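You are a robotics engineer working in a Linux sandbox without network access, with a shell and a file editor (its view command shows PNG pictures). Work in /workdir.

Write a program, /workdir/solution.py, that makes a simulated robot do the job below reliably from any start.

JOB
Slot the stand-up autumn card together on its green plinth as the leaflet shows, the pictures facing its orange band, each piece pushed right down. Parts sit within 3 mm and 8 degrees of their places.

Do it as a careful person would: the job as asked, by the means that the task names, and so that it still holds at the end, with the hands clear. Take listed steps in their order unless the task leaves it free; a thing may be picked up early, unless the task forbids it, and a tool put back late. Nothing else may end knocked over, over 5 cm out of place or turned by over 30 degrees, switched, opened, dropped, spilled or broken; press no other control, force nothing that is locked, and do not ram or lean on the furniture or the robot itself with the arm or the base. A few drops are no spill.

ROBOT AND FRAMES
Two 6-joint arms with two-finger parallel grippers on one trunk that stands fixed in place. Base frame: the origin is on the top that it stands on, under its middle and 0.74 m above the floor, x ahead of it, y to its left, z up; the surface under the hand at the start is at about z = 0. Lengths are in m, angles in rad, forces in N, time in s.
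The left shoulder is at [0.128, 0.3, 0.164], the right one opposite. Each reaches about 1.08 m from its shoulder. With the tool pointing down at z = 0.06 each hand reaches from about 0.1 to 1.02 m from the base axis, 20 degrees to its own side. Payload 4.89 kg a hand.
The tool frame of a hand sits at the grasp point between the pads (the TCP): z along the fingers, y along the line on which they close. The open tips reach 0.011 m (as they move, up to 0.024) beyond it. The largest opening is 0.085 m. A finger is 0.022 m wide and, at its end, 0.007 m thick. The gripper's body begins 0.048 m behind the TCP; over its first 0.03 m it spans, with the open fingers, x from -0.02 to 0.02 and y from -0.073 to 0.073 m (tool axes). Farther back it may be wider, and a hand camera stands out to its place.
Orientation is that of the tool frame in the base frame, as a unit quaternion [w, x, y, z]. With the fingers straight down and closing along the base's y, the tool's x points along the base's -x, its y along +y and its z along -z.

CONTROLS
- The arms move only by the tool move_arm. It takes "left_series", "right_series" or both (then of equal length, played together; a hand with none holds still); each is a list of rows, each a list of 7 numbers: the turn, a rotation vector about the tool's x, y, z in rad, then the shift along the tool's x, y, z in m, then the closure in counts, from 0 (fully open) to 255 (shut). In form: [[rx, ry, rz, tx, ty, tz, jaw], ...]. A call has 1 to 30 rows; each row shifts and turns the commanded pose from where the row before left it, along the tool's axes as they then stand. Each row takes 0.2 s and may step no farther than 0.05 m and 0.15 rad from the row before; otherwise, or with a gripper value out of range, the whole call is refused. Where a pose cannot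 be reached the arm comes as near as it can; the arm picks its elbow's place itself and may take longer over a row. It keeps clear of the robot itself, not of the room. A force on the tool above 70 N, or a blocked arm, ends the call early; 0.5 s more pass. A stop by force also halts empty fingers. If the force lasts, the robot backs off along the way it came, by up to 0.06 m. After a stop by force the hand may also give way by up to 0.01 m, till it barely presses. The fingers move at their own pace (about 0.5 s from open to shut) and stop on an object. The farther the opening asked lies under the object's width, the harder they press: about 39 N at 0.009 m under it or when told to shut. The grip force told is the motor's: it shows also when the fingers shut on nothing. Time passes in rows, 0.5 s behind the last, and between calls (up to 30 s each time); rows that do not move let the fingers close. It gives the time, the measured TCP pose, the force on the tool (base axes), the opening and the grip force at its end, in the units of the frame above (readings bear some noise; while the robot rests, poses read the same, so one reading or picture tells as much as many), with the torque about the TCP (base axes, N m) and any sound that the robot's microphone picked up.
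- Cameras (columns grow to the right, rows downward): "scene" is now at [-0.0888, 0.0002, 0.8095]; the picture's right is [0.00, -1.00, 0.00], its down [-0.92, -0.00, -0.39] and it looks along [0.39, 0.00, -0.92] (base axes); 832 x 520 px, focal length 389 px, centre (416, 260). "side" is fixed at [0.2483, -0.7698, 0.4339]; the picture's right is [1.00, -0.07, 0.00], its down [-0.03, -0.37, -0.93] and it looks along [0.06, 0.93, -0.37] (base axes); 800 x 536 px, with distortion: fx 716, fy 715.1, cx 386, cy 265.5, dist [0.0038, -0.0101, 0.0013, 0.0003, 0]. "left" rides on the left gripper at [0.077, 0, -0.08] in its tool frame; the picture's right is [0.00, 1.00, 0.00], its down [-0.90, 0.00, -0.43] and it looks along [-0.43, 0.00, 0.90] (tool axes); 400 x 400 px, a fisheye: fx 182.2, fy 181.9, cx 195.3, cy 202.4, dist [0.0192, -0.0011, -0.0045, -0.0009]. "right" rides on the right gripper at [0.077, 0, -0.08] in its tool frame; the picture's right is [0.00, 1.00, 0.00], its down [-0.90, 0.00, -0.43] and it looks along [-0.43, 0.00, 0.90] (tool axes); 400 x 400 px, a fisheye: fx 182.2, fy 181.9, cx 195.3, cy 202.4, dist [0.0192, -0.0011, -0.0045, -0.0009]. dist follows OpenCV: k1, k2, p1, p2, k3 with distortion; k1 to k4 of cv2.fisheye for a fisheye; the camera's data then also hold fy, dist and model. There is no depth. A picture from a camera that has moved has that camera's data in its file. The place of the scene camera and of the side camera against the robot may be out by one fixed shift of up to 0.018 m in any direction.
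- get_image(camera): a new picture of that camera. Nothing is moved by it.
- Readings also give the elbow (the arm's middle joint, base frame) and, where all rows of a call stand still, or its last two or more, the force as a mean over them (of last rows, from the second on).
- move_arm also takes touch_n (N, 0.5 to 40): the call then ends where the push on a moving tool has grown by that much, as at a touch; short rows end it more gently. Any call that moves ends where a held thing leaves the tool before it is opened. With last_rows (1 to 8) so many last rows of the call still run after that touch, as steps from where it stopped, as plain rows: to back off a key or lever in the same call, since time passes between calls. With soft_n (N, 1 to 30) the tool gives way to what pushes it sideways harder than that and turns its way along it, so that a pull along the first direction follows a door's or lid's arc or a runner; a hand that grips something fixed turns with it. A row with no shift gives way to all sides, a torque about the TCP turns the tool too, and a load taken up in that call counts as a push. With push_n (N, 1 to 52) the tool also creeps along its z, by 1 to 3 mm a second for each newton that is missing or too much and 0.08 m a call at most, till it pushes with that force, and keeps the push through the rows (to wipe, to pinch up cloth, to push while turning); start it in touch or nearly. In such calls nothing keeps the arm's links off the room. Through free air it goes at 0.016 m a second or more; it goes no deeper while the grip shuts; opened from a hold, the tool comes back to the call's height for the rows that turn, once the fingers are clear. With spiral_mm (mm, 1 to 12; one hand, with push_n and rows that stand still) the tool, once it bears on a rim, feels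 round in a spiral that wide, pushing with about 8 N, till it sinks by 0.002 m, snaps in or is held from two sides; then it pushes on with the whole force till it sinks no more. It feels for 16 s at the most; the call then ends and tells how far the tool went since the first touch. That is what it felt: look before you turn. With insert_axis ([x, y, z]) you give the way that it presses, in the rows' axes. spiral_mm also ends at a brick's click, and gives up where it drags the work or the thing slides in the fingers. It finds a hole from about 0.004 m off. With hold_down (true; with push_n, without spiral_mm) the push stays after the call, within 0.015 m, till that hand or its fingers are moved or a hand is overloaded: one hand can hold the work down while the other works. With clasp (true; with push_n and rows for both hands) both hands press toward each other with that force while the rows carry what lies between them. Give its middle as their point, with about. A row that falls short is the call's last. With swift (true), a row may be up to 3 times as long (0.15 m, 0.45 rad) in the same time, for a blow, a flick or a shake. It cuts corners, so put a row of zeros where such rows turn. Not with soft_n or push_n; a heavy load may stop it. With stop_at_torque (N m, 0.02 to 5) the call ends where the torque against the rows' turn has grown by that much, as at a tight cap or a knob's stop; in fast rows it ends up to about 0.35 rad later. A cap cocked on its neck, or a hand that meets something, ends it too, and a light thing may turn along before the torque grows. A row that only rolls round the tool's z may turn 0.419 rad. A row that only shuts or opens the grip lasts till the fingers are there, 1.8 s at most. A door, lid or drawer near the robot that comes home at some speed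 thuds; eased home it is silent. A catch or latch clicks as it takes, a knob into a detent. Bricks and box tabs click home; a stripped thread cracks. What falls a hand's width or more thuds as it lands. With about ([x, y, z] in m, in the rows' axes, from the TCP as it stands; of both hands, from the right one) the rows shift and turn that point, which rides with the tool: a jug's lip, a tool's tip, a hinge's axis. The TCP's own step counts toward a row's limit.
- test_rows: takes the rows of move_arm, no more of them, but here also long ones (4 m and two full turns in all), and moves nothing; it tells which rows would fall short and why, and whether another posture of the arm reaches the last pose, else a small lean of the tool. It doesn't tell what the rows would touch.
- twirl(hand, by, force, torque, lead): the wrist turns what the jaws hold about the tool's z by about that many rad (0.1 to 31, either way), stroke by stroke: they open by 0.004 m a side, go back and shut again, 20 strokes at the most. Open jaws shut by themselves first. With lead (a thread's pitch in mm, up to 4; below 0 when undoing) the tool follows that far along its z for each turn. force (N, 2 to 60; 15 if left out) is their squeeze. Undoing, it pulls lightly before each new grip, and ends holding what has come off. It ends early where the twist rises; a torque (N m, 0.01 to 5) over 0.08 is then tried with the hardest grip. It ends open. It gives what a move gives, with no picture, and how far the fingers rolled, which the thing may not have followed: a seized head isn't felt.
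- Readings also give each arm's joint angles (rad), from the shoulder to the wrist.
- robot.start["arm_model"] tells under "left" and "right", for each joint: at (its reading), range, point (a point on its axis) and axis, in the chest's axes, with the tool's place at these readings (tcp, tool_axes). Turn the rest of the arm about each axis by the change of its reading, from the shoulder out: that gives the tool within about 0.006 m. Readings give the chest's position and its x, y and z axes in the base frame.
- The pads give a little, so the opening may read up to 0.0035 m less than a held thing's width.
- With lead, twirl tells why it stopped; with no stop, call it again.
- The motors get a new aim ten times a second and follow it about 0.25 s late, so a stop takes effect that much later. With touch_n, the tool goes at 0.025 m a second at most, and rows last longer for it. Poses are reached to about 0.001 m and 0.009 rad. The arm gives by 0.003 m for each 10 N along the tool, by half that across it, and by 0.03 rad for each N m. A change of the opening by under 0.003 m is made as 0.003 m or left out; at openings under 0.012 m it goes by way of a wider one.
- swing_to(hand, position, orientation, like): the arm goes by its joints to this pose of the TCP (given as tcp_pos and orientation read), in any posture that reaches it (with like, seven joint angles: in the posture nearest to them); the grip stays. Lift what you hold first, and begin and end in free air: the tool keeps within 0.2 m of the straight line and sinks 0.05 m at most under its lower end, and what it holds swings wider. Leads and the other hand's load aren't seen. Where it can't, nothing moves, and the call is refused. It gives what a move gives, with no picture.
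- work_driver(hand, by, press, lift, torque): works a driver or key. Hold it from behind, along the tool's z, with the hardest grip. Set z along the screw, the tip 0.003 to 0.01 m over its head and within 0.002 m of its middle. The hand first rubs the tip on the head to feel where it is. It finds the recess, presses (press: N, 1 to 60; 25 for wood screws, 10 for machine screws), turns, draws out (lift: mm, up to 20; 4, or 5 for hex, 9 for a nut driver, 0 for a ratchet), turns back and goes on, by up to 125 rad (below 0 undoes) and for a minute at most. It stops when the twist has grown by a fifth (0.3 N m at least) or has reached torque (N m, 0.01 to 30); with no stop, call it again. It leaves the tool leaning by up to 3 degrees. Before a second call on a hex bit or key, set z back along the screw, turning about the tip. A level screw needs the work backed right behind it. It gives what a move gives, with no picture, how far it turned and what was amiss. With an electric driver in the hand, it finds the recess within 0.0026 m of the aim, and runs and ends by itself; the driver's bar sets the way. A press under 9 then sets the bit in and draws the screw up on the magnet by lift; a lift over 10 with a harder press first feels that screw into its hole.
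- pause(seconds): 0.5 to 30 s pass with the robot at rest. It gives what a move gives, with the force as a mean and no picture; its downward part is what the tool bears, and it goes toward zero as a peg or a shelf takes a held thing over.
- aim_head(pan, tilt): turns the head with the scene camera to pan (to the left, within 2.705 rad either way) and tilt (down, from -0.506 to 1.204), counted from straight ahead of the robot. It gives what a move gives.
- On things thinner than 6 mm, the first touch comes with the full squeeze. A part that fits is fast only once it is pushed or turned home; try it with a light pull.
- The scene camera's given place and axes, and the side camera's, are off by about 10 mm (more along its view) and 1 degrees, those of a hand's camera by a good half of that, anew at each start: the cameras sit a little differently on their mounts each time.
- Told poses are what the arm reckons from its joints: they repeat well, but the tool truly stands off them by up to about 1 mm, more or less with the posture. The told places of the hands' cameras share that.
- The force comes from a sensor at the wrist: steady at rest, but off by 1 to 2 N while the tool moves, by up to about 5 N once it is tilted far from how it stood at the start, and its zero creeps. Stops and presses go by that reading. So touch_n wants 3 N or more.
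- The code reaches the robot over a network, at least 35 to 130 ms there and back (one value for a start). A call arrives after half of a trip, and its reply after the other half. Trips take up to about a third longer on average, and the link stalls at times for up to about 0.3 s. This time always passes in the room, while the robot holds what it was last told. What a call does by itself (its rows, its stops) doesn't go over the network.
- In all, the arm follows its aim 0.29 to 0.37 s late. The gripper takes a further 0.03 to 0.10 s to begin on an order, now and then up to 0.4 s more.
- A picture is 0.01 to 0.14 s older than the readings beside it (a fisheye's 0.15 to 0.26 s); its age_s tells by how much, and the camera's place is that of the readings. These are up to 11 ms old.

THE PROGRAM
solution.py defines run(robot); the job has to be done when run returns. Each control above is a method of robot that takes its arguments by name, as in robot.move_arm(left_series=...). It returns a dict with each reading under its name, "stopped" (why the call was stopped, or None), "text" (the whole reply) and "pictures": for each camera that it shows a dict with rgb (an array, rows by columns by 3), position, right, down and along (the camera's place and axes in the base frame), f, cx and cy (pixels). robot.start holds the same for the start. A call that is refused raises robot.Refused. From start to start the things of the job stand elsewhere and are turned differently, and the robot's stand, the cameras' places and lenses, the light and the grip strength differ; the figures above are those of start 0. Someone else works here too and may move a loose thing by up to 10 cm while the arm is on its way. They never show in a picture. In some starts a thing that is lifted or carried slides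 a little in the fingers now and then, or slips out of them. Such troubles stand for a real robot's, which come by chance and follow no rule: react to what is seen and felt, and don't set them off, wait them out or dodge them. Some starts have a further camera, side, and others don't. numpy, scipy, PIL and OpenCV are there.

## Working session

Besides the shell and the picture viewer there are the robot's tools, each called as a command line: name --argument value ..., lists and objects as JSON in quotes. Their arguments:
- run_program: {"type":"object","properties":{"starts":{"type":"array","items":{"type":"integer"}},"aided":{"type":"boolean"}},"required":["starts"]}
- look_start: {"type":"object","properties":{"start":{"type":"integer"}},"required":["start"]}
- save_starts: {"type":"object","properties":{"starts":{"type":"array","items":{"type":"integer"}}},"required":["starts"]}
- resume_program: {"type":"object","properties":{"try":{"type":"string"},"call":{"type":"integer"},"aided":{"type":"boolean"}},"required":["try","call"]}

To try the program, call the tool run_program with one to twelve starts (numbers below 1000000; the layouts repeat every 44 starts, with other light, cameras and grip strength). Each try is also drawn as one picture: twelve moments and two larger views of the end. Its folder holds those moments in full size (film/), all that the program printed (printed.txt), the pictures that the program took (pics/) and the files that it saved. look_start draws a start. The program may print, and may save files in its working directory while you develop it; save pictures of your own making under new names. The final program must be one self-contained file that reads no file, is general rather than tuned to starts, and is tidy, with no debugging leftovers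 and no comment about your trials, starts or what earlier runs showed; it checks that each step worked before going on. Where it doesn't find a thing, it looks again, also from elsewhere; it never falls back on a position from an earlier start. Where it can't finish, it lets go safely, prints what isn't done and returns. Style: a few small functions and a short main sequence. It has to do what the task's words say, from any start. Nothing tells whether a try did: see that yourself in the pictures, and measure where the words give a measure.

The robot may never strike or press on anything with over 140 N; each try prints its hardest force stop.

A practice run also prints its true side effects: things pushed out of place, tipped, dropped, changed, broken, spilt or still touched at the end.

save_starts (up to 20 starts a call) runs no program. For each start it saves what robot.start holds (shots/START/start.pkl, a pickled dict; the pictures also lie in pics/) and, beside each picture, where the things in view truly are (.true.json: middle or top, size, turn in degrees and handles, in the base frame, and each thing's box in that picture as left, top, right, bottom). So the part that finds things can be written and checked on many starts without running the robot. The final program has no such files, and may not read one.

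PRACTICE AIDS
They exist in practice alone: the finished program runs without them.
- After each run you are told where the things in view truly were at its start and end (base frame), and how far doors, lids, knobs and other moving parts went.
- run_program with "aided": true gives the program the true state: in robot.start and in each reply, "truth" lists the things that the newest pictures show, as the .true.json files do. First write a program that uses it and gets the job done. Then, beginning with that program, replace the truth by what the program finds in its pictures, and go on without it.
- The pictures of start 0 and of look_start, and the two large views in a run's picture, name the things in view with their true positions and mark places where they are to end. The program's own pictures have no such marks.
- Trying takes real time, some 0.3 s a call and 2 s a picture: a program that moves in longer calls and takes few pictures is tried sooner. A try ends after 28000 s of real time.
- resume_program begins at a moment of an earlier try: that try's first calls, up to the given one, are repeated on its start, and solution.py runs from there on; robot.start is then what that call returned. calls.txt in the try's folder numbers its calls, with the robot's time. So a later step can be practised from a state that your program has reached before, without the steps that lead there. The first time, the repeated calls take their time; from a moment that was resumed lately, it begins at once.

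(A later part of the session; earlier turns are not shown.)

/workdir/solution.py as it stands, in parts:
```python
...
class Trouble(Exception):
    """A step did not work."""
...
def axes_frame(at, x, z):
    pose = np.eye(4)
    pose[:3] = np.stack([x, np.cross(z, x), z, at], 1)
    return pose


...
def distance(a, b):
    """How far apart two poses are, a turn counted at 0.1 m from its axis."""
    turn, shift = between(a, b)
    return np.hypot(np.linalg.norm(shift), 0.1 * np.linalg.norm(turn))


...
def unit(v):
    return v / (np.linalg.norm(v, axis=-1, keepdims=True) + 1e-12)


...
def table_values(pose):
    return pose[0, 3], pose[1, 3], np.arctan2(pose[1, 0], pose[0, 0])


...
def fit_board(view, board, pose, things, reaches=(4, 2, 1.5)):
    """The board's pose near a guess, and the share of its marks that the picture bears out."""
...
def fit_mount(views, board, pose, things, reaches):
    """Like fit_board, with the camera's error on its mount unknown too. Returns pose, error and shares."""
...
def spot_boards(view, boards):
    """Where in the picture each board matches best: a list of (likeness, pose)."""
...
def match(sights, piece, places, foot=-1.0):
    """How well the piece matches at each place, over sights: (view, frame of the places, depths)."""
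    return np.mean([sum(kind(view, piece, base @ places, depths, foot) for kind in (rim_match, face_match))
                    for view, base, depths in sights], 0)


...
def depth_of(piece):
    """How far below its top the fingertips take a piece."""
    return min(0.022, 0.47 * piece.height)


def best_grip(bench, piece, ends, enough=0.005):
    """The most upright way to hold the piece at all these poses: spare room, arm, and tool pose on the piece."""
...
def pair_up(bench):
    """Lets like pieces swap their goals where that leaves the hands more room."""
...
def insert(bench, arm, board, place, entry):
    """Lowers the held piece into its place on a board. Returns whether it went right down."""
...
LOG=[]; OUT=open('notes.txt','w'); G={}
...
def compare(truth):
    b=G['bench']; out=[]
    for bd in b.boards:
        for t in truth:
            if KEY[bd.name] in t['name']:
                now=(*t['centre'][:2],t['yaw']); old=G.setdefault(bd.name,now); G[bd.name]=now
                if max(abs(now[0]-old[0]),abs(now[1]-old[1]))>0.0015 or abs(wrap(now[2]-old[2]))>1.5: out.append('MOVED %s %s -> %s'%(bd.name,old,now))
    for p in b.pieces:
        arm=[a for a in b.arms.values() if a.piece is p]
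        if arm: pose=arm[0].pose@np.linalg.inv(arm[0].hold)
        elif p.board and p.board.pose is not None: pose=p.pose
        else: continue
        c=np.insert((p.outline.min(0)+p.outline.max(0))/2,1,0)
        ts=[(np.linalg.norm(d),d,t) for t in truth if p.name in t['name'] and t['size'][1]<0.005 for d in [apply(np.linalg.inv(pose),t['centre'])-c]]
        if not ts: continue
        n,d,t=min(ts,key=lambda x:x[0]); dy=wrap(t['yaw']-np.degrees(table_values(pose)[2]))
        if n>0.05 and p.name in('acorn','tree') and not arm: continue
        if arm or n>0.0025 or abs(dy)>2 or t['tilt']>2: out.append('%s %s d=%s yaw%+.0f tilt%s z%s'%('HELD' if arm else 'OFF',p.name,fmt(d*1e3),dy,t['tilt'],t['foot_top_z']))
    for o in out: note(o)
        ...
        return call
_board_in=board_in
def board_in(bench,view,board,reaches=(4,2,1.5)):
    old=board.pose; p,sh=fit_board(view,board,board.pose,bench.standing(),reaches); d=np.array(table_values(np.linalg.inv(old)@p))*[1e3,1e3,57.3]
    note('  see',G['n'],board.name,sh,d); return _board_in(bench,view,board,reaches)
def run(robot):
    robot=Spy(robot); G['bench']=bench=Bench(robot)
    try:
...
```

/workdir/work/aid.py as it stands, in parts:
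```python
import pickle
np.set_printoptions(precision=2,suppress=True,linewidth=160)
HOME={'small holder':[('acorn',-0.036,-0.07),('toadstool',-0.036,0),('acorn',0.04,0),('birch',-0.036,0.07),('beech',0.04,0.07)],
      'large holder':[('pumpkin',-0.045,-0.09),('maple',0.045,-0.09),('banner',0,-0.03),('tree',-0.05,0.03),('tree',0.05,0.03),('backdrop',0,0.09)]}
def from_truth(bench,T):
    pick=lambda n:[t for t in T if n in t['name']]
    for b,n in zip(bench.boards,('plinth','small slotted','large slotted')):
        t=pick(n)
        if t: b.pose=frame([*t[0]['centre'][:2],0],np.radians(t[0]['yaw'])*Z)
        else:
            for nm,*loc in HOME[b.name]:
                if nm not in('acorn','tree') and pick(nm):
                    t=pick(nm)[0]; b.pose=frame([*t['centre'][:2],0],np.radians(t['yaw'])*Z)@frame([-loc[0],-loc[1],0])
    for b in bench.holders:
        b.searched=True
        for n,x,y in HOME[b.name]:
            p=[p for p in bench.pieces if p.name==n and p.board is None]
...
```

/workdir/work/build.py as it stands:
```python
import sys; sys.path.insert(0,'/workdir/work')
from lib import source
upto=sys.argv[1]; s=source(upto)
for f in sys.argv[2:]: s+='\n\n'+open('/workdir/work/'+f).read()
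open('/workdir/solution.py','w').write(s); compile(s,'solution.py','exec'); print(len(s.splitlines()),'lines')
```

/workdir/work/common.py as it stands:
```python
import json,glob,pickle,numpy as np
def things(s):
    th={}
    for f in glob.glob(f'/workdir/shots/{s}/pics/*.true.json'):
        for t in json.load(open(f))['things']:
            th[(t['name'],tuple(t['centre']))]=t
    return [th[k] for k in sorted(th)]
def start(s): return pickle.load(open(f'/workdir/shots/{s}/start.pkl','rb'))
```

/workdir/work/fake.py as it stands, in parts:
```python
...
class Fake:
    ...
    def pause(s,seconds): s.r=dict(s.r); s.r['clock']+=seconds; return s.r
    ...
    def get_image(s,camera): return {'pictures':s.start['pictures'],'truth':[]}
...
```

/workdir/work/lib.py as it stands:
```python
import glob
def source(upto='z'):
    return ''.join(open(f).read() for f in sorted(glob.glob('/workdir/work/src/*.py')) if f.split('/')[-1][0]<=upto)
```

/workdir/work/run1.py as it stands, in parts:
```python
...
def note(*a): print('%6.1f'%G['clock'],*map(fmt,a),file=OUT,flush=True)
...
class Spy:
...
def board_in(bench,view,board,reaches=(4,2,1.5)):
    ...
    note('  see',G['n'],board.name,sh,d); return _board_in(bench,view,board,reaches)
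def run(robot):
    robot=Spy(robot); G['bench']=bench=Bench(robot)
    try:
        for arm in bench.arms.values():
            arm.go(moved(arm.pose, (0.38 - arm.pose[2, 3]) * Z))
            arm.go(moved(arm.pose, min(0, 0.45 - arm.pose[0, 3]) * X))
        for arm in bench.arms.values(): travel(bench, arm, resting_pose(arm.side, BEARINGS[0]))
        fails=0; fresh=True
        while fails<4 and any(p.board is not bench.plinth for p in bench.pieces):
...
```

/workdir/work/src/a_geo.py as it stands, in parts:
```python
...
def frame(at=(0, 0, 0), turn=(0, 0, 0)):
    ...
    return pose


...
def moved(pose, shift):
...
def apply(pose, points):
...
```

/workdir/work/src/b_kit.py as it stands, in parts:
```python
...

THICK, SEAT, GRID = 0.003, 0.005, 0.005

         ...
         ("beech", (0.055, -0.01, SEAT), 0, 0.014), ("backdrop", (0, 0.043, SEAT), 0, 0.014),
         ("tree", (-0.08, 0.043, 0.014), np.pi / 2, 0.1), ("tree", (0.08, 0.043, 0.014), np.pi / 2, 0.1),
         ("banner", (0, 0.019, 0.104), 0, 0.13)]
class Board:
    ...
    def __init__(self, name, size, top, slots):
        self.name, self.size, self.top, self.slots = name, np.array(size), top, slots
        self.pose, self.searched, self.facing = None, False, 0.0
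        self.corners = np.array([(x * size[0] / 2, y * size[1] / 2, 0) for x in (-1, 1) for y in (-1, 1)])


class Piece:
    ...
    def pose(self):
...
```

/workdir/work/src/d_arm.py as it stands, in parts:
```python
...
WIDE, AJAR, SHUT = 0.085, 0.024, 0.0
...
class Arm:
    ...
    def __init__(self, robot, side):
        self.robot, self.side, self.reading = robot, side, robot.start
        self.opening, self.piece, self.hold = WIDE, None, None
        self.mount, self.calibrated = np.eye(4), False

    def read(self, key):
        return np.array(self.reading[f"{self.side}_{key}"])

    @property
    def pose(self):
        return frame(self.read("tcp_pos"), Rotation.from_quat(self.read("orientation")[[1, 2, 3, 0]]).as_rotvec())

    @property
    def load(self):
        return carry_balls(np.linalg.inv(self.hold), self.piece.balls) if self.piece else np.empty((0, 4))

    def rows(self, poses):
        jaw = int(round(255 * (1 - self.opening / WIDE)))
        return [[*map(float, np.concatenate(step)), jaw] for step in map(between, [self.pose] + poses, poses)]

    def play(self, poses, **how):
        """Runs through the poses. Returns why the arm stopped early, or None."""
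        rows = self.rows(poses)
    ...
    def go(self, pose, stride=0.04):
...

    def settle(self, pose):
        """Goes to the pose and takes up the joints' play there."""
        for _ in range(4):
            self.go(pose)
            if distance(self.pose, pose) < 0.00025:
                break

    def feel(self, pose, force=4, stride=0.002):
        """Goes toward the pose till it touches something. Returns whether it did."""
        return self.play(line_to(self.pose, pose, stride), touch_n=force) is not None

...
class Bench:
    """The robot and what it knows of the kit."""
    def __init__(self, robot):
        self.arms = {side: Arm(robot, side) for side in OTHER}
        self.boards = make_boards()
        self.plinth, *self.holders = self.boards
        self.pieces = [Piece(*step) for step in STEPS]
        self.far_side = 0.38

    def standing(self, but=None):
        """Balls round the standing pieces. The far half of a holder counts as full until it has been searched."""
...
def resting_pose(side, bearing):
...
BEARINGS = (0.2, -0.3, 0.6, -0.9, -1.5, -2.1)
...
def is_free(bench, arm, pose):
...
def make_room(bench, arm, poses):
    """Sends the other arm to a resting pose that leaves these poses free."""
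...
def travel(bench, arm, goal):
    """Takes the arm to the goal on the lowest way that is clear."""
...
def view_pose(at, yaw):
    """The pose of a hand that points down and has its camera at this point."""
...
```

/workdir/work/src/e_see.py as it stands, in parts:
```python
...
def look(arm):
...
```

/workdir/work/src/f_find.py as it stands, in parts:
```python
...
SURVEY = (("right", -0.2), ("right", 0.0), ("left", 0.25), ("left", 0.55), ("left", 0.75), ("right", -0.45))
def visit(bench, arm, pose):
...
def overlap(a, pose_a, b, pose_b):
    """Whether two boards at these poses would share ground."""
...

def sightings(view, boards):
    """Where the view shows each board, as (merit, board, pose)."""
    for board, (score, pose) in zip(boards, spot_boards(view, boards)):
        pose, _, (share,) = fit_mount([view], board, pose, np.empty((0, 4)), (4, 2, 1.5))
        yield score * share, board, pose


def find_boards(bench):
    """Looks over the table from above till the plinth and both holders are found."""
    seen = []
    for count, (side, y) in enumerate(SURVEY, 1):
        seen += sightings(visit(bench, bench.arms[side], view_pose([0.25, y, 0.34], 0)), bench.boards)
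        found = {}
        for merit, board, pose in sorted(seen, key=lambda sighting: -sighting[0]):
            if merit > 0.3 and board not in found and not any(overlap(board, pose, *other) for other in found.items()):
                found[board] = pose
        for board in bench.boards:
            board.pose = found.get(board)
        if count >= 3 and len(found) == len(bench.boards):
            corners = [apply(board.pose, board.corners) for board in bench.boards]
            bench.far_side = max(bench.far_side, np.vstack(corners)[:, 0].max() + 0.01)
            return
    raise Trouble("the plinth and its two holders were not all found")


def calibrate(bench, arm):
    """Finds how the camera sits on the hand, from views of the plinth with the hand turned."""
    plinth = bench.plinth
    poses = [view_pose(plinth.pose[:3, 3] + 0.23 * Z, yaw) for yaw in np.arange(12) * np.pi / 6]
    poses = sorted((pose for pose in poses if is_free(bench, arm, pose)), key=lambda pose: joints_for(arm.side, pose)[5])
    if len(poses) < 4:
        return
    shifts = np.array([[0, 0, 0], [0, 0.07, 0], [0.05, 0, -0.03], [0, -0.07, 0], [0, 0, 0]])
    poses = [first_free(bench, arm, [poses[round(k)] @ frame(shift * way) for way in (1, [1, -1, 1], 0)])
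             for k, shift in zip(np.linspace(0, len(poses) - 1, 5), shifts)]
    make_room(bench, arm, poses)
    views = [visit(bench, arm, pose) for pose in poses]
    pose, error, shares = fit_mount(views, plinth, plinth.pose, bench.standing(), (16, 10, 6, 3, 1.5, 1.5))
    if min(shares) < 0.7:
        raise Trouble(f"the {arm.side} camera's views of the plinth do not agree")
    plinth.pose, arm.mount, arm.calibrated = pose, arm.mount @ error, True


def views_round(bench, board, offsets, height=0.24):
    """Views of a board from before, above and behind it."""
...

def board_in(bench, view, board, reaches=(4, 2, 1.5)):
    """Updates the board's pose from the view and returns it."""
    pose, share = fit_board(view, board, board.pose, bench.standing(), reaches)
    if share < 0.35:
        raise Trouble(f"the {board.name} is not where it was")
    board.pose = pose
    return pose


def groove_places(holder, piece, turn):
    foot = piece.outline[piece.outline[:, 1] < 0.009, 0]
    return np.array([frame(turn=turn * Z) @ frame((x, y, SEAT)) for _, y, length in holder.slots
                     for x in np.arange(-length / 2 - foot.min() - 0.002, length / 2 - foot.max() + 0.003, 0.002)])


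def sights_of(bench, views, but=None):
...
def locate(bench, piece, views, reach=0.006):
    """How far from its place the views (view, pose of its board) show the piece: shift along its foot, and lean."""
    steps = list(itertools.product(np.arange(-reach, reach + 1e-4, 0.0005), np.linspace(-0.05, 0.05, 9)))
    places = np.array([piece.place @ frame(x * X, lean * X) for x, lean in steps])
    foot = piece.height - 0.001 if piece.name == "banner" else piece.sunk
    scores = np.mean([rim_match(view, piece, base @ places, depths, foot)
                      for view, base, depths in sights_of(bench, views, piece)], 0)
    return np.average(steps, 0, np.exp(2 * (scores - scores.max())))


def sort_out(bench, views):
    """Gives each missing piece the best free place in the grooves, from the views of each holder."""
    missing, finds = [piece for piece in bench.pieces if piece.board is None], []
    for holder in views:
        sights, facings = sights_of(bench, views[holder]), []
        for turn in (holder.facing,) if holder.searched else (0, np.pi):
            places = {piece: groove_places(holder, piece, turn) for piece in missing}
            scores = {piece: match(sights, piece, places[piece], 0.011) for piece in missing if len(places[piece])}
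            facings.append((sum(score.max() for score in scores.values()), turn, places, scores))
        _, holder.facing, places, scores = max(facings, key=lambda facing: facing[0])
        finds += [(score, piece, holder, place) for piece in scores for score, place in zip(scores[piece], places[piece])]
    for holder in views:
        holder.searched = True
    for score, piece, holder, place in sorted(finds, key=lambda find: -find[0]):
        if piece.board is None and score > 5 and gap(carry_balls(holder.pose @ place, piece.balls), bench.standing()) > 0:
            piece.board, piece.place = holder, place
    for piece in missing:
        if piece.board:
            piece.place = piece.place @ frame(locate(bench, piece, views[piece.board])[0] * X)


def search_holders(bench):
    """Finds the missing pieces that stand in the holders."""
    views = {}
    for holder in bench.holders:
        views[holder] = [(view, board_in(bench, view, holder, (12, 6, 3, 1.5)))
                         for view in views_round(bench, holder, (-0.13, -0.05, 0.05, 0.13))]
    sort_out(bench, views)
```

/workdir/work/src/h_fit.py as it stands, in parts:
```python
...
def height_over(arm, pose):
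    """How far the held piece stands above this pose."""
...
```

```bash
cd /workdir/runs; grep -v OFF 013_start15/notes.txt | cut -c1-170 | head -45; grep -h -v "OFF\|see" 013_start15/notes.txt | wc -l
```

```text
  36.7 boards [289.  -82.9 -30.7] [ 346.8 -324.7   97.6] [297.3 168.8  92.5]
  64.0 calib left True [3.9 4.3 6.7]
  88.7 calib right True [-0.1 -3.6  4.5]
 103.9   see 59 small holder 0.90 [-2.5  5.6 -0.5]
 103.9   see 59 small holder 0.80 [0.1 0.2 0.1]
 103.9   see 59 small holder 0.82 [0.1 0.4 0.1]
 103.9   see 59 small holder 0.78 [-0.1 -0.1 -0. ]
 120.7   see 72 large holder 0.63 [-0.1 -9.5 -0.7]
 120.7   see 72 large holder 0.61 [-0.1  0.6  0.1]
 120.7   see 72 large holder 0.64 [ 0.2 -0.  -0. ]
 120.7   see 72 large holder 0.69 [ 0.1  0.3 -0. ]
 120.7 plan acorn right 5.00 0.00
 140.0   see 76 small holder 0.84 [ 0.4 -0.  -0.1]
 153.0 HELD acorn d=[ 0.5 -0.7 -0.3] yaw-0 tilt0 z[0.042, 0.09]
 153.0   see 87 plinth 0.99 [-0.1  0.1 -0. ]
 159.7 touch acorn 0 True 7.90 [ 0.3  0.1 -0.2]
 166.6 touch acorn 0.00 True -1.00 [0.4 0.1 0.8]
 169.1 plan acorn right 5.00 0.00
 172.7   see 104 small holder 0.89 [-0.3  0.3  0.2]
 188.4 HELD acorn d=[ 0.1 -0.1 -0.1] yaw-0 tilt0 z[0.044, 0.092]
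 188.4   see 117 plinth 0.96 [ 0.6  0.2 -0.1]
 195.2 touch acorn 0 True 6.50 [ 0.2  0.  -0.2]
 201.4 touch acorn 0.00 True 8.00 [ 0.5  0.1 -0.6]
 208.4 touch acorn -0.00 True -0.90 [-0.1  0.3  0.7]
 210.8 plan pumpkin left 5.00 0.00
 221.6   see 141 large holder 0.82 [ 0.4 -0.4  0.1]
 235.4 HELD pumpkin d=[ 0.4  0.2 -4.3] yaw-0 tilt1 z[0.041, 0.094]
 235.4   see 152 plinth 0.96 [-1.   0.1  0.3]
 241.7 touch pumpkin 0 True 12.10 [-0.4  0.   0.4]
 248.3 touch pumpkin 0.00 True 3.40 [-0.5 -0.9  1.1]
 254.2 touch pumpkin -0.00 True 12.30 [-0.8 -0.1 -0.3]
 261.0 touch pumpkin 0.00 True 3.50 [-0.8 -0.7  0.7]
 267.9 touch pumpkin -0.00 True 3.20 [-0.1 -1.  -0.1]
 273.1 HELD pumpkin d=[ 0.9  0.2 -4.2] yaw+0 tilt0 z[0.04, 0.094]
 273.1   see 186 large holder 0.90 [-0.4  0.1  0.1]
 280.2 touch pumpkin 0 True 4.10 [-0.7  0.2  1.1]
 286.1 touch pumpkin 0.00 True 13.90 [-0.9  0.3 -0.2]
 292.7 touch pumpkin -0.00 True 4.50 [ 0.5 -0.3 -0.1]
 298.7 touch pumpkin 0.00 True 13.70 [-1.3  0.  -0.4]
 305.2 touch pumpkin -0.00 True 4.40 [0.2 0.7 1. ]
 305.2 TROUBLE 216 cannot put it back
 305.2 HELD pumpkin d=[ 0.6  0.6 -3.7] yaw+1 tilt1 z[0.005, 0.058]
 318.2 HELD pumpkin d=[ 0.5  0.3 -3.9] yaw-0 tilt1 z[0.32, 0.373]
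 325.0 HELD pumpkin d=[-0.4  0.1 -3.9] yaw-0 tilt0 z[0.32, 0.373]
 337.3 HELD pumpkin d=[ 0.4 -0.3 -3.9] yaw+1 tilt1 z[0.201, 0.255]
41
```

```bash
cd /workdir/runs; sed -n '283,296p' 013_start3/calls.txt | cut -c1-260; ls 013_start3 013_start3/film
```

```text
283 423.4 s move_arm
284 424.4 s pause
285 424.5 s get_image
286 425.8 s move_arm
287 426.7 s move_arm
288 427.6 s move_arm
289 428.4 s move_arm
290 429.3 s move_arm
291 430.8 s move_arm
292 431.7 s move_arm
293 432.6 s move_arm
294 433.4 s move_arm
295 434.3 s move_arm
296 435.2 s move_arm
013_start3:
calls.txt
film
film.png
log.pkl
notes.txt
pics
printed.txt
solution.py

013_start3/film:
00_0s.png
01_24s.png
02_75s.png
03_97s.png
04_133s.png
05_166s.png
06_234s.png
07_291s.png
08_363s.png
09_451s.png
10_620s.png
11_640s.png
```

```bash
cd /workdir/work; python - <<'E'
import pickle,cv2,numpy as np
L=pickle.load(open('../runs/013_start3/log.pkl','rb'))
print([(l['n'],l['piece']) for l in L])
ims=[cv2.resize(l['picture']['rgb'],None,fx=1.5,fy=1.5,interpolation=cv2.INTER_CUBIC) for l in L if l['n'] in(112,285,313)]
cv2.imwrite('a.png',np.hstack(ims)[...,::-1])
E
```

```text
[(9, None), (12, None), (16, None), (19, None), (22, None), (25, None), (28, None), (31, None), (35, None), (38, None), (41, None), (44, None), (47, None), (50, None), (53, None), (56, None), (59, None), (63, None), (66, None), (69, None), (72, None), (76, None), (87, 0), (99, None), (112, 1), (130, None), (143, 2), (167, None), (180, 3), (191, None), (202, 4), (215, None), (228, 5), (247, None), (260, 6), (272, None), (285, 7), (302, None), (313, 8), (348, 8), (384, None), (387, None), (391, 8), (394, 8)]
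```

View /workdir/work/a.png

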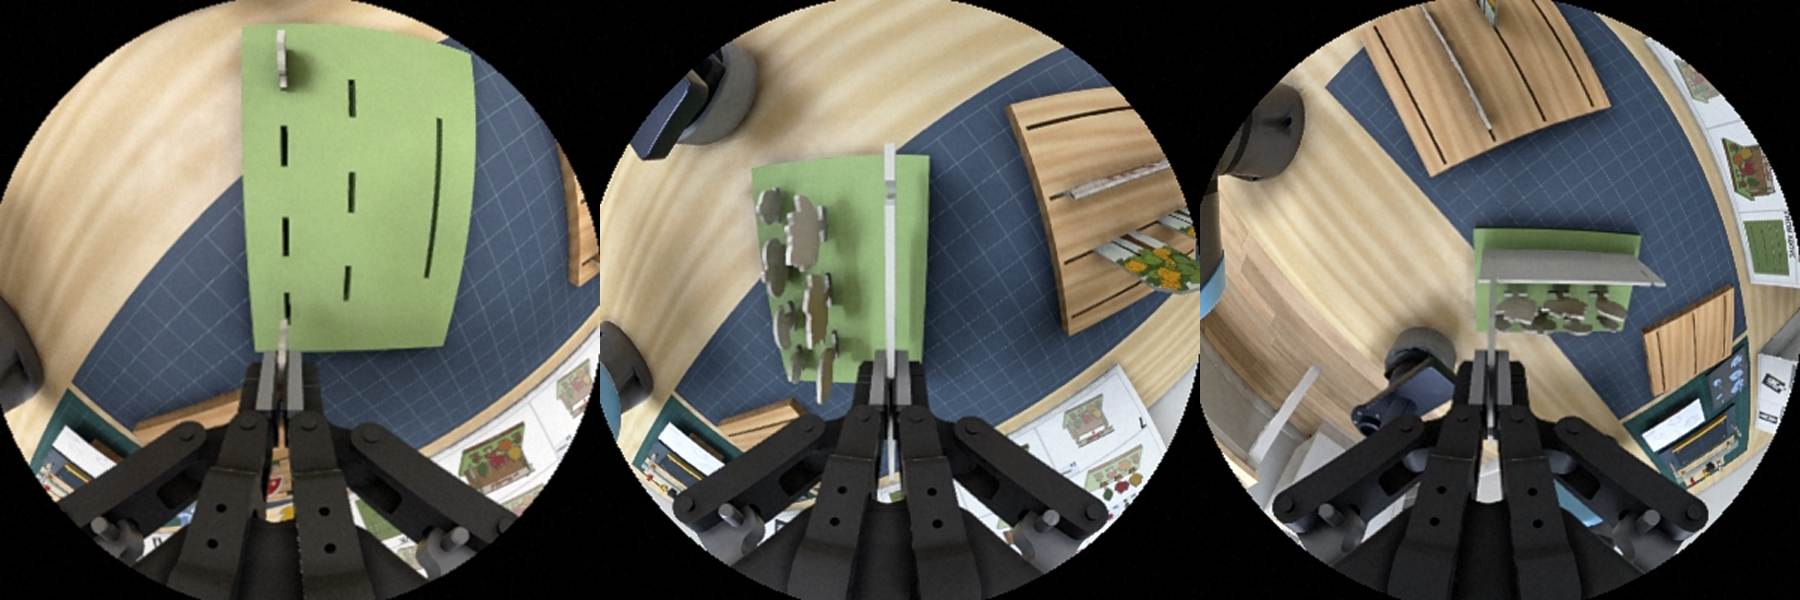

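```bash
cd /workdir/work; python - <<'E'
s=open('run1.py').read()
open('spy.py','w').write(s[:s.index('def run(robot)')]+'''
def restore(robot,run,n):
    L=pickle.load(open(f'/workdir/runs/{run}/log.pkl','rb')); e=[l for l in L if l['n']<=n][-1]
    robot=Spy(robot); G['bench']=b=Bench(robot); G['n']=n; r=robot.pause(seconds=0.5)
    for a in b.arms.values():
        a.reading=r; l=[l for l in L if l['side']==a.side][-1]; a.mount=l['mount']; a.calibrated=not np.allclose(a.mount,np.eye(4))
        w=float(a.read('grip_width')); a.opening=WIDE if w>0.06 else AJAR if w>0.015 else SHUT
    for bd,(p,s) in zip(b.boards,e['boards']): bd.pose,bd.searched=p,s
    for p,(k,pl) in zip(b.pieces,e['pieces']):
        p.board,p.place=(None if k is None else b.boards[k]),pl
        if k==0: p.place=p.goal
    b.far_side=max(0.38,np.vstack([apply(x.pose,x.corners) for x in b.boards])[:,0].max()+0.01)
    if e['piece'] is not None: a=b.arms[e['side']]; a.piece,a.hold=b.pieces[e['piece']],e['hold']
    return robot,b,b.arms[e['side']]
''')
open('run1.py','w').write(s[s.index('def run(robot)'):])
s=open('src/b_kit.py').read()
s=s.replace("THICK, SEAT, GRID = 0.003, 0.005, 0.005","THICK, SEAT, GROOVE, GRID = 0.003, 0.004, 0.005, 0.005")
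open('src/b_kit.py','w').write(s)
s=open('src/f_find.py').read()
s=s.replace("frame((x, y, SEAT))","frame((x, y, GROOVE))")
open('src/f_find.py','w').write(s)
E
sed -i 's/SEAT/GROOVE/' aid.py
cat > x1.py <<'E'
def run(robot):
    robot,bench,arm=restore(robot,'013_start3',285); p=arm.piece
    def start(dy,dyaw,tilt=0,fresh=True):
        if fresh: board_in(bench,look(arm),bench.plinth)
        goal=bench.plinth.pose@p.goal
        aim=goal@frame(dy*Y,np.radians(dyaw)*Z)@frame(turn=np.radians(tilt)*Y)@arm.hold
        arm.go(moved(aim,0.018*Z)); arm.settle(moved(aim,0.016*Z))
        arm.feel(moved(aim,-0.004*Z),4); note('start',dy*1e3,dyaw,tilt,'h',height_over(arm,goal)*1e3)
        return goal,aim
    def where(goal):
        d=np.linalg.inv(goal)@arm.pose@np.linalg.inv(arm.hold)
        note('    at',d[:3,3]*1e3,np.degrees(Rotation.from_matrix(d[:3,:3]).as_rotvec()),'F',goal[:3,:3].T@arm.read('contact_force'),arm.reading['stopped'])
    def out(goal): arm.go(moved(arm.pose,(0.04-height_over(arm,goal))*Z),0.01)
    try:
        for dyaw in(0,0.5):
            goal,aim=start(-0.001,dyaw); a=arm.pose
            for k in range(1,8):
                arm.play([moved(a,goal[:3,1]*0.0005*k-0.002*Z)]); where(goal)
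            arm.feel(moved(arm.pose,-0.014*Z),10); where(goal); out(goal)
            goal,aim=start(-0.001,dyaw); a=arm.pose
            arm.play([moved(a,goal[:3,1]*0.00025*k) for k in range(14)],push_n=5); where(goal); note(arm.reading['text'][:300])
            arm.feel(moved(arm.pose,-0.014*Z),10); where(goal); out(goal)
            goal,aim=start(-0.001,dyaw); a=arm.pose
            arm.play([a]*3,push_n=10,spiral_mm=3); where(goal); note(arm.reading['text'][:400]); out(goal)
        board_in(bench,look(arm),bench.plinth)
    except Exception: note(traceback.format_exc())
E
python build.py z spy.py x1.py
```

```text
1054 lines
```

resume_program --try "013_start3" --call 285 --aided true

```text
start 3: the program ran to its end; ended at 546 s after 79 calls; force stops 0; side effects: ac backdrop is still touched; picture: runs/014_start3/film.png
truly, at the start (base frame, m): green slotted plinth middle [0.22, -0.027, 0.007], turned -39.0 degrees; yellow birch leaf cut-out middle [0.435, -0.255, 0.046], turned -103.0 degrees; red maple leaf cut-out middle [0.227, 0.235, 0.044], turned -105.0 degrees; green beech leaf cut-out middle [0.419, -0.329, 0.047], turned -103.0 degrees; acorn cut-out middle [0.299, -0.224, 0.029], turned -103.0 degrees; acorn cut-out middle [0.35, -0.314, 0.029], turned -103.0 degrees; pumpkin cut-out middle [0.251, 0.322, 0.031], turned -105.0 degrees; toadstool cut-out middle [0.367, -0.24, 0.031], turned -103.0 degrees; woodgrain backdrop middle [0.413, 0.231, 0.053], turned -105.0 degrees; tree panel middle [0.371, 0.3, 0.063], turned -105.0 degrees; tree panel middle [0.345, 0.203, 0.063], turned -105.0 degrees; greeting banner middle [0.297, 0.263, 0.02], turned -105.0 degrees; leaflet middle [0.613, -0.043, 0.133], turned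 -91.0 degrees; small slotted holder middle [0.359, -0.275, 0.008], turned -103.0 degrees; blue birch mask middle [0.446, -0.418, 0.016], turned -65.0 degrees; blue large acorn mask middle [0.388, -0.438, 0.016], turned -105.0 degrees
truly, at the end (base frame, m): green slotted plinth middle [0.228, -0.026, 0.007], turned -37.0 degrees; yellow birch leaf cut-out middle [0.177, -0.003, 0.045], turned -37.0 degrees; red maple leaf cut-out middle [0.222, -0.034, 0.043], turned -37.0 degrees; green beech leaf cut-out middle [0.266, -0.068, 0.046], turned -37.0 degrees; acorn cut-out middle [0.143, -0.021, 0.028], turned -37.0 degrees; acorn cut-out middle [0.258, -0.107, 0.028], turned -37.0 degrees; pumpkin cut-out middle [0.179, -0.048, 0.03], turned -37.0 degrees; toadstool cut-out middle [0.221, -0.08, 0.03], turned -37.0 degrees; woodgrain backdrop middle [0.253, 0.007, 0.09], turned -37.0 degrees; tree panel middle [0.371, 0.3, 0.063], turned -105.0 degrees; tree panel middle [0.345, 0.203, 0.063], turned -105.0 degrees; greeting banner middle [0.296, 0.263, 0.02], turned -105.0 degrees; large slotted holder middle [0.325, 0.255, 0.008], turned -105.0 degrees; small slotted holder middle [0.357, -0.274, 0.008], turned -103.0 degrees; leaflet middle [0.613, -0.043, 0.133], turned -91.0 degrees; blue large acorn mask middle [0.388, -0.438, 0.016], turned -105.0 degrees
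```

```bash
cd /workdir/runs; grep -v OFF $(ls -d * | tail -1)/notes.txt | cut -c1-420
```

```text
 426.7 HELD backdrop d=[0.2 0.3 0.4] yaw-0 tilt0 z[0.044, 0.14]
 426.7   see 288 plinth 0.95 [ 0.5 -0.1  0.3]
 433.3 start -1.00 0 0 h 7.50
 434.2     at [ 0.1 -0.4  5.3] [0.4 0.1 0.1] F [ 0.3 -0.   0.5] None
 435.1     at [0.4 0.1 5.4] [ 0.1  0.1 -0. ] F [ 0.1 -1.6  0.1] None
 435.9     at [0.5 0.4 5.4] [ 0.3  0.1 -0. ] F [ 0.2 -1.2  0.5] None
 436.8     at [0.3 1.2 5.3] [ 0.3 -0.3  0.4] F [ 0.2 -1.1  0.3] None
 437.7     at [0.6 2.3 6.2] [ 0.7 -0.  -0. ] F [ 0.5 -1.4 -0.1] None
 438.6     at [0.7 3.1 5.3] [ 0.5  0.  -0. ] F [ 0.4 -0.7  0. ] None
 439.4     at [0.7 2.7 5.2] [0.5 0.  0.3] F [ 0.  -0.5  0.8] None
 441.5     at [ 0.1  2.7 -0.1] [0.6 0.1 0.3] F [ 0.6 -0.8  1.9] stopped in row 7 (left hand): the force on the tool changed by as much as was asked; the commanded pose now lies on the row's line, as far along as the tool got
 444.2 MOVED plinth (0.221, -0.026, -39.0) -> (0.223, -0.024, -39.0)
 444.2 HELD backdrop d=[-0.1 -0.  -0.2] yaw-0 tilt1 z[0.044, 0.139]
 444.2   see 305 plinth 0.98 [0.2 3.1 0.2]
 451.5 start -1.00 0 0 h -0.30
 455.0     at [-0.7  0.9 -0.2] [-0.3  0.1 -0.2] F [ 0.4 -2.6  4.2] None
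 455.0 clock: 455.0
left_tcp_pos: [0.2514, 0.0105, 0.1011]
left_orientation: [-0.001, 0.335, 0.942, -0.002]
left_contact_force: [-1.3, -2.3, 4.2]
left_wrist_torque: [-0.07, 0.22, 0.03]
left_grip_width: 0.0027
left_gripper_force: 38.0
left_joint angles: [0.831, 0.059, 0.0, 2.187, 2.248, 1.567, 0.147]
left_e
 456.4     at [-0.7  0.7 -0.2] [-0.3  0.1 -0.2] F [ 1.2 -0.8  1.8] stopped in row 4 (left hand): the force on the tool changed by as much as was asked; the commanded pose now lies on the row's line, as far along as the tool got
 459.1 HELD backdrop d=[-0.2  0.1 -0.4] yaw+0 tilt0 z[0.044, 0.139]
 459.1   see 316 plinth 0.97 [-0.3  1.1  0. ]
 465.4 start -1.00 0 0 h 9.20
 483.7     at [ 3.7 -2.7 -0.4] [ 0.4 -0.3  0.8] F [1.5 3.  6.5] None
 483.7 clock: 483.7
left_tcp_pos: [0.2519, 0.0055, 0.1009]
left_orientation: [0.004, 0.326, 0.945, 0.002]
left_contact_force: [3.0, 1.4, 6.5]
left_mean force: [0.03, 0.09, 7.85]
left_wrist_torque: [0.26, -0.09, -0.13]
left_grip_width: 0.0031
left_gripper_force: 37.6
left_joint angles: [0.843, 0.072, 0.0, 2.176, 2.253, 1.58, 0.178]
left_elbow: [0.075, 0.393, 0.588]
right_tcp_pos: [0.3833, -0.3553, 0.3795]
 486.5 MOVED plinth (0.224, -0.023, -39.0) -> (0.224, -0.027, -39.0)
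 486.5 HELD backdrop d=[-0.3 -0.1  0.1] yaw-0 tilt0 z[0.041, 0.137]
 486.5   see 326 plinth 0.92 [ 3.1 -1.9  0.6]
 492.9 start -1.00 0.50 0 h 8.80
 494.0     at [-0.  -0.7  8.1] [0.1 0.  0.3] F [ 0.5 -0.9  1.2] None
 494.9     at [0.3 0.4 6.3] [ 0.1 -0.2  0.4] F [-0.1 -1.3  0.6] None
 495.7     at [-0.1  0.2  6.2] [0.1 0.2 0.8] F [ 0.9 -0.5  0.5] None
 496.6     at [-0.4  1.1  7. ] [-0.1  0.4  0.6] F [-0.1 -1.   0.9] None
 497.5     at [-0.5  1.8  7. ] [ 0.2 -0.1  0.6] F [ 0.6 -0.8  0.9] None
 498.4     at [-0.1  2.6  6.9] [0.4 0.2 0.3] F [ 0.9 -1.   1.2] None
 499.3     at [0.2 2.1 6.7] [ 0.  -0.   0.8] F [ 0.3 -0.   0. ] None
 501.3     at [ 0.5  2.  -0. ] [ 0.1 -0.1  0.6] F [-0.1  0.1  1.9] stopped in row 7 (left hand): the force on the tool changed by as much as was asked; the commanded pose now lies on the row's line, as far along as the tool got
 504.1 MOVED plinth (0.224, -0.027, -39.0) -> (0.226, -0.024, -38.0)
 504.1 HELD backdrop d=[-0.3 -0.3  0. ] yaw-0 tilt0 z[0.043, 0.139]
 504.1   see 343 plinth 0.93 [-0.3  2.4  0.4]
 511.4 start -1.00 0.50 0 h 0.00
 514.9     at [ 0.4  0.  -0.2] [-0.5  0.1  0.5] F [-0.8 -2.7  3.4] None
 514.9 clock: 514.9
left_tcp_pos: [0.2542, 0.0096, 0.1011]
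left_orientation: [-0.001, 0.32, 0.947, -0.004]
left_contact_force: [-2.3, -1.6, 3.4]
left_wrist_torque: [-0.2, -0.02, -0.1]
left_grip_width: 0.0031
left_gripper_force: 37.4
left_joint angles: [0.824, 0.063, 0.0, 2.183, 2.248, 1.562, 0.173]
left_el
 516.2     at [ 0.3  0.1 -0.1] [-0.3  0.1  0.5] F [-0.1 -0.7  1.8] stopped in row 4 (left hand): the force on the tool changed by as much as was asked; the commanded pose now lies on the row's line, as far along as the tool got
 519.0 HELD backdrop d=[-0.4  0.1  0.3] yaw+0 tilt0 z[0.043, 0.139]
 519.0   see 354 plinth 0.92 [0.1 1.  0.5]
 525.4 start -1.00 0.50 0 h 8.00
 543.3     at [ 2.8 -1.2 -0.6] [ 0.4 -0.1  0.4] F [-0.2  3.5  6.2] None
 543.3 clock: 543.3
left_tcp_pos: [0.2545, 0.0071, 0.1007]
left_orientation: [0.003, 0.317, 0.948, 0.003]
left_contact_force: [2.0, 2.9, 6.2]
left_mean force: [-0.3, 0.31, 7.9]
left_wrist_torque: [0.29, -0.2, 0.06]
left_grip_width: 0.0027
left_gripper_force: 37.9
left_joint angles: [0.838, 0.073, 0.0, 2.175, 2.248, 1.58, 0.192]
left_elbow: [0.075, 0.392, 0.588]
right_tcp_pos: [0.3833, -0.3553, 0.3795]
ri
 546.0 MOVED plinth (0.227, -0.024, -38.0) -> (0.228, -0.026, -37.0)
 546.0 HELD backdrop d=[0.1 0.3 0.8] yaw-0 tilt0 z[0.041, 0.138]
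 546.0   see 364 plinth 0.93 [ 2.5 -1.3  0.6]
```

```bash
cd /workdir/work; python - <<'E'
s=open('src/f_find.py').read()
a=s.index('def sightings'); b=s.index('def calibrate')
s=s[:a]+'''def sightings(view, boards):
    """Where the view shows each board, as (merit, board, pose). A holder stays turned the way it was."""
    for board, (score, pose) in zip(boards, spot_boards(view, boards)):
        pose, _, (share,) = fit_mount([view], board, pose, np.empty((0, 4)), (4, 2, 1.5))
        if board.name != "plinth" and board.pose is not None and board.pose[:3, 0] @ pose[:3, 0] < 0:
            pose = pose @ frame(turn=np.pi * Z)
        yield score * share, board, pose


def find_boards(bench):
    """Looks over the table from above till the plinth and both holders are found."""
    seen = []
    for count, (side, y) in enumerate(SURVEY, 1):
        arm = bench.arms[side]
        seen += sightings(visit(bench, arm, view_pose([0.25, y, 0.39 if arm.piece else 0.34], 0)), bench.boards)
        found = {}
        for merit, board, pose in sorted(seen, key=lambda sighting: -sighting[0]):
            if merit > 0.3 and board not in found and not any(overlap(board, pose, *other) for other in found.items()):
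                found[board] = pose
        for board, pose in found.items():
            board.pose = pose
        if count >= 3 and len(found) == len(bench.boards):
            return
    raise Trouble("the plinth and its two holders were not all found")


'''+s[b:]
a=s.index('def board_in'); b=s.index('def groove_places')
s=s[:a]+'''def board_in(bench, view, board):
    """Updates the board's pose from the view and returns it."""
    things = bench.standing()
    pose, share = max((fit_board(view, board, board.pose, things, reaches) for reaches in ((4, 2, 1.5), (12, 6, 3, 1.5))),
                      key=lambda found: found[1])
    if share < (0.5 if board.searched else 0.35):
        raise Trouble(f"the {board.name} is not where it was")
    board.pose = pose
    return pose


'''+s[b:]
s=s.replace("board_in(bench, view, holder, (12, 6, 3, 1.5))","board_in(bench, view, holder)")
s=s.replace("np.linspace(-0.05, 0.05, 9)","np.linspace(-0.07, 0.07, 15)")
open('src/f_find.py','w').write(s)
s=open('src/b_kit.py').read()
s=s.replace('self.pose, self.searched, self.facing = None, False, 0.0','self.pose, self.searched, self.facing = None, name == "plinth", 0.0')
s=s.replace("np.pi / 2, 0.1)","np.pi / 2, 0.099)")
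open('src/b_kit.py','w').write(s)
s=open('src/d_arm.py').read()
a=s.index('    def settle'); b=s.index('    def feel')
s=s[:a]+s[b:]
s=s.replace('''        self.far_side = 0.38
''','''
    @property
    def far_side(self):
        """The leaflet stands no nearer than this."""
        return max([0.37] + [board.pose[0] @ [*corner, 1] for board in self.boards if board.pose is not None
                             for corner in board.corners]) + 0.01
''')
open('src/d_arm.py','w').write(s)
s=open('spy.py').read()
a=s.index('_board_in='); b=s.index('def restore')
s=s[:a]+'''_board_in=board_in
def board_in(bench,view,board):
    old=board.pose
    try: return _board_in(bench,view,board)
    finally: note('  see',G['n'],board.name,fit_board(view,board,board.pose,bench.standing(),(1.5,))[1],np.array(table_values(np.linalg.inv(old)@board.pose))*[1e3,1e3,57.3])
'''+s[b:]
s='\n'.join(l for l in s.split('\n') if 'far_side' not in l)
s=s.replace("if arm or n>0.0025 or abs(dy)>2 or t['tilt']>2:","key=(bool(arm),tuple(np.round(d/0.002)),round(dy/2),t['tilt']//2)\n        if (arm or n>0.0035 or abs(dy)>2 or t['tilt']>4 or (p.board is b.plinth and p.height>0.09)) and (arm or G.get(p)!=key):").replace("out.append('%s %s d=","G[p]=key; out.append('%s %s d=")
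open('spy.py','w').write(s)
E
sed -i '/far_side/d' t9.py
cat > src/h_fit.py <<'E'


# ---------------------------------------------------------------- handling the pieces

def holds(arm):
    return 0.001 < arm.read("grip_width") < 0.006


def check_hold(arm):
    if not holds(arm):
        raise Trouble(f"the {arm.piece.name} is not in the {arm.side} hand")


def flattened(grip):
    """The tool's pose on a piece once the fingers have pressed it flat between them."""
    z = unit(grip[:3, 2] * [1, 0, 1])
    return axes_frame(grip[:3, 3] * [1, 0, 1], np.cross(np.sign(grip[1, 1]) * Y, z), z)


def rise(arm, by):
    arm.go(moved(arm.pose, by * Z), 0.02)


def take(bench, arm, piece, grip):
    """Draws a standing piece out of its groove."""
    arm.opening = AJAR
    poses = [piece.pose @ frame((0, y, z)) @ grip for z in (0.07, 0.1, 0.14) for y in (-0.05, 0.05, 0)]
    view = visit(bench, arm, next((pose for pose in poses if is_free(bench, arm, pose)), poses[-1]))
    base = board_in(bench, view, piece.board)
    score = match(sights_of(bench, [(view, base)], piece), piece, piece.place[None], piece.sunk)[0]
    note("  shows", piece.name, score)
    if score < 0:
        piece.board = None
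        raise Trouble(f"the {piece.name} is not where it was")
    make_room(bench, arm, [piece.pose @ grip])
    travel(bench, arm, moved(piece.pose @ grip, (depth_of(piece) + 0.012) * Z))
    if arm.feel(piece.pose @ grip, stride=0.004):
        raise Trouble(f"the fingers met something on their way to the {piece.name}")
    arm.grip(SHUT)
    arm.piece, arm.hold = piece, flattened(np.linalg.inv(piece.pose) @ arm.pose)
    piece.home, piece.board = (piece.board, piece.place), None
    check_hold(arm)
    rise(arm, 0.04)
    check_hold(arm)


def hover(bench, arm, board, place, entry):
    """Brings the held piece over its place, and looks where the board now is."""
    for _ in range(3):
        before = board.pose
        above = moved(before @ place @ arm.hold, (entry + 0.03 - place[2, 3]) * Z)
        make_room(bench, arm, [above, before @ place @ arm.hold])
        travel(bench, arm, above)
        view = look(arm)
        check_hold(arm)
        if distance(before, board_in(bench, view, board)) < 0.008:
            break
    return view


def lower(arm, goal, height=-0.006, force=6):
    """Lowers the held piece toward this height over the goal till it touches. Returns the height reached."""
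    arm.feel(moved(goal @ arm.hold, height * Z), force)
    check_hold(arm)
    note("  lower", arm.piece.name, (arm.pose[2, 3] - (goal @ arm.hold)[2, 3]) * 1e3)
    return arm.pose[2, 3] - (goal @ arm.hold)[2, 3]


def set_over(arm, goal, height):
    for _ in range(2):
        arm.go(moved(goal @ arm.hold, height * Z), 0.01)


def slot_in(bench, arm, board, place):
    """Pushes the held piece right down into a slot or groove. Returns whether it went in."""
    lead = board.top - place[2, 3]
    for _ in range(3):
        hover(bench, arm, board, place, board.top)
        goal = board.pose @ place
        set_over(arm, goal, lead + 0.012)
        first = last = lower(arm, goal)
        if first > 0.0015:
            rubbing = moved(goal @ arm.hold, (first - 0.0025) * Z)
            arm.play([moved(rubbing, goal[:3, 1] * 0.002 * np.sin(turn)) for turn in np.linspace(0, 2 * np.pi, 17)])
            last = lower(arm, goal, force=10)
        if last < 0.0015 or first - last > lead - 0.0015:
            return True
        rise(arm, lead + 0.006)
        beside = goal @ frame(0.006 * Y)
        set_over(arm, beside, last + lead + 0.006)
        arm.hold = moved(arm.hold, (lower(arm, beside) - lead) * Z)
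        rise(arm, 0.03)
    return False


def cross_lap(bench, arm, piece):
    """Slides the held piece down into the slots of those that it crosses. Returns how high it stays, or None."""
    plinth, backdrop = bench.plinth, next(piece for piece in bench.pieces if piece.name == "backdrop")
    lead, meet = piece.entry - piece.goal[2, 3], 0.064 if piece.name == "tree" else piece.entry
    for shift in 0.0025 * np.array([0 * X, Y, -Y, X, -X]):
        view = hover(bench, arm, plinth, piece.goal, piece.entry)
        lean = locate(bench, backdrop, [(view, plinth.pose)], 0)[1]
        note("  lean", np.degrees(lean))
        goal, aim = plinth.pose @ piece.goal, plinth.pose @ moved(piece.goal, shift - lean * (meet - 0.009) * Y)
        set_over(arm, aim, lead + 0.012)
        caught = meet - piece.goal[2, 3] - 0.006
        height = lower(arm, aim, caught)
        if height < caught + 0.002:
            arm.feel(moved(goal @ arm.hold, (caught - 0.002) * Z), 10, 0.001)
            height = lower(arm, goal, force=10)
            if height < 0.4 * lead:
                return height
        rise(arm, lead + 0.03 - height)
    return None


def release(arm, board, place):
    piece = arm.piece
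    arm.piece, piece.board, piece.place = None, board, place
    arm.grip(AJAR)
    rise(arm, depth_of(piece) + 0.015)


def put_back(bench, arm):
    """Stands the held piece in its groove again, to be taken anew."""
    piece = arm.piece
    holder, place = piece.home
    if not slot_in(bench, arm, holder, place):
        raise Trouble(f"the {piece.name} does not go back into its groove")
    release(arm, holder, place)
    views = [(view, board_in(bench, view, holder)) for view in views_round(bench, holder, (-0.13, -0.05, 0.05, 0.13))]
    piece.place = place @ frame(locate(bench, piece, views, 0.015)[0] * X)


def fit_piece(bench, piece):
    """Brings a piece from its holder to its place on the plinth."""
    arm = next((arm for arm in bench.arms.values() if arm.piece is piece), None)
    if arm is None:
        pair_up(bench)
        room, arm, grip = best_grip(bench, piece, [piece.pose, bench.plinth.pose @ piece.goal])
        note("PLAN", piece.name, arm.side, room * 1e3, np.arcsin(grip[0, 2]))
        if room < -0.01:
            raise Trouble(f"no way to bring the {piece.name} to its place")
        take(bench, arm, piece, grip)
    if piece.goal[2, 3] == SEAT:
        fitted = slot_in(bench, arm, bench.plinth, piece.goal)
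    else:
        fitted = cross_lap(bench, arm, piece) is not None
    if fitted:
        release(arm, bench.plinth, piece.goal)
    else:
        put_back(bench, arm)
        raise Trouble(f"the {piece.name} did not go into its place")


def take_stock(bench):
    """Lifts the hands clear and finds the boards and the pieces."""
    for arm in bench.arms.values():
        if arm.piece and not holds(arm):
            arm.piece = None
        if arm.opening == SHUT and not arm.piece:
            arm.grip(AJAR)
        rise(arm, max(0.3 - arm.pose[2, 3], 0))
    find_boards(bench)
    for arm in bench.arms.values():
        if not arm.calibrated:
            calibrate(bench, arm)
    if missing(bench):
        search_holders(bench)


def missing(bench):
    return [piece for piece in bench.pieces if piece.board is None and all(arm.piece is not piece for arm in bench.arms.values())]
E
sed -i 's/missing, finds = \[piece for piece in bench.pieces if piece.board is None\], \[\]/lost, finds = missing(bench), []/; s/for piece in missing if/for piece in lost if/; s/for piece in missing}/for piece in lost}/; s/for piece in missing:/for piece in lost:/' src/f_find.py
cat > run1.py <<'E'
def run(robot):
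    robot=Spy(robot); G['bench']=bench=Bench(robot)
    try:
        for arm in bench.arms.values():
            arm.go(moved(arm.pose, (0.38 - arm.pose[2, 3]) * Z))
            arm.go(moved(arm.pose, min(0, 0.45 - arm.pose[0, 3]) * X))
        for arm in bench.arms.values(): travel(bench, arm, resting_pose(arm.side, BEARINGS[0]))
        for attempt in range(4):
            try:
                take_stock(bench)
                note('boards',*[np.array(table_values(b.pose))*[1e3,1e3,57.3] for b in bench.boards])
                if missing(bench): note('MISSING',[p.name for p in missing(bench)]); break
                for p in bench.pieces:
                    if p.board is not bench.plinth: fit_piece(bench,p)
                views_round(bench,bench.plinth,(-0.14,0.0,0.12),0.28)
                break
            except Trouble as e:
                note('TROUBLE',G['n'],e)
                robot.get_image(camera='scene')
        for arm in bench.arms.values(): arm.piece or travel(bench,arm,resting_pose(arm.side,-0.3))
        robot.get_image(camera='scene')
    except Exception: note(traceback.format_exc())
    note('END',G['n'],sum(p.board is bench.plinth for p in bench.pieces))
    pickle.dump(LOG,open('log.pkl','wb'))
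E
python build.py z spy.py run1.py; python -m pyflakes ../solution.py 2>/dev/null | head; python t9.py | head -3
```

```text
1138 lines
0 [ 0.21  0.01 -0.38] l1(-3) l2 l2 r0 r0 l0 r0 l0 l0 l0 l0 0.6s
1 [0.23 0.35 1.62] l0 l4 l0 l2 l0 l1 l3 l4(3) l2(-2) l3(-10) l4(-21) 1.2s
2 [ 0.33 -0.05 -3.  ] r1 r0 l2 r0 r0 l0 r0 l0 l0 l0 r0 0.2s
Traceback (most recent call last):
  File "/workdir/work/t9.py", line 15, in <module>
    print(s,np.array(table_values(b.plinth.pose)),*o,'%.1fs'%(time.time()-t0),flush=True)
    ~~~~~^^^^^^^^^^^^^^^^^^^^^^^^^^^^^^^^^^^^^^^^^^^^^^^^^^^^^^^^^^^^^^^^^^^^^^^^^^^^^^^^
BrokenPipeError: [Errno 32] Broken pipe
Exception ignored on flushing sys.stdout:
BrokenPipeError: [Errno 32] Broken pipe
```

```bash
cd /workdir/work; cat > smoke.py <<'E'
# runs solution.py on the kinematic stand-in, with the seeing replaced by the truth
import sys,os; sys.path.insert(0,'/workdir/work')
from fake import *
os.chdir('/tmp'); G_={}; exec(open('/workdir/solution.py').read(),G_); exec(open('/workdir/work/aid.py').read(),G_)
globals().update({k:v for k,v in G_.items() if k[0]!='_'})
import random
class F(Fake):
    def move_arm(s,**kw):
        b=G_['G']['bench']; r=super().move_arm(**kw); r['text']=''
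        for h in('left','right'):
            if h+'_series' in kw:
                a=b.arms[h]; jaw=kw[h+'_series'][-1][6]; r[h+'_grip_width']=0.003 if jaw==255 else 0.085*(1-jaw/255)
                if a.piece and 'touch_n' in kw:
                    a.reading=r; z=(a.pose@np.linalg.inv(a.hold))[2,3]; floor=a.piece.goal[2,3]+(0.01 if random.random()<float(os.environ.get('P',0)) else 0)
                    if z<floor: r[h+'_tcp_pos'][2]+=floor-z; r['stopped']='as was asked'
        return r
    def pause(s,seconds): r=super().pause(seconds); r['text']=''; return r
    def get_image(s,camera): return {**super().get_image(camera),'text':''}
for n in map(int,sys.argv[1:]):
    def fb(b):
        if b.plinth.pose is None: G_['from_truth'](b,things(n))
    G_.update(find_boards=fb,board_in=lambda b,v,bd:bd.pose,fit_mount=lambda v,b,p,*a:(p,np.eye(4),[1]),match=lambda s,p,pl,f=0:np.ones(len(pl))*9,rim_match=lambda v,p,pl,*a:np.ones(len(pl)))
    f=F(n); G_['run'](f); print('start',n,f.calls,'calls',round(f.r['clock']),'s')
G_['OUT'].flush()
os.system('grep -v "  lower\|  shows\|  lean\|PLAN\|boards" /tmp/notes.txt | tail -40')
E
time python smoke.py 3 0 4 8 10 2>&1 | tail -50; P=0.7 python smoke.py 3 2>&1 | tail
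```

```text
/workdir/work/smoke.py:25: SyntaxWarning: invalid escape sequence '\|'
  os.system('grep -v "  lower\|  shows\|  lean\|PLAN\|boards" /tmp/notes.txt | tail -40')
 361.6 END 244 11
 342.1 END 247 11
 354.1 END 249 11
 327.7 END 232 11
 386.2 END 250 11
start 3 173 calls 362 s
start 0 176 calls 342 s
start 4 178 calls 354 s
start 8 171 calls 328 s
start 10 179 calls 386 s
/workdir/work/smoke.py:25: SyntaxWarning: invalid escape sequence '\|'
  os.system('grep -v "  lower\|  shows\|  lean\|PLAN\|boards" /tmp/notes.txt | tail -40')
 283.5 TROUBLE 198 the toadstool did not go into its place
 402.7 TROUBLE 288 the birch did not go into its place
 496.8 TROUBLE 359 the birch did not go into its place
 760.3 END 531 11
start 3 395 calls 760 s
real	0m21.559s
user	0m21.132s
sys	0m0.556s
```

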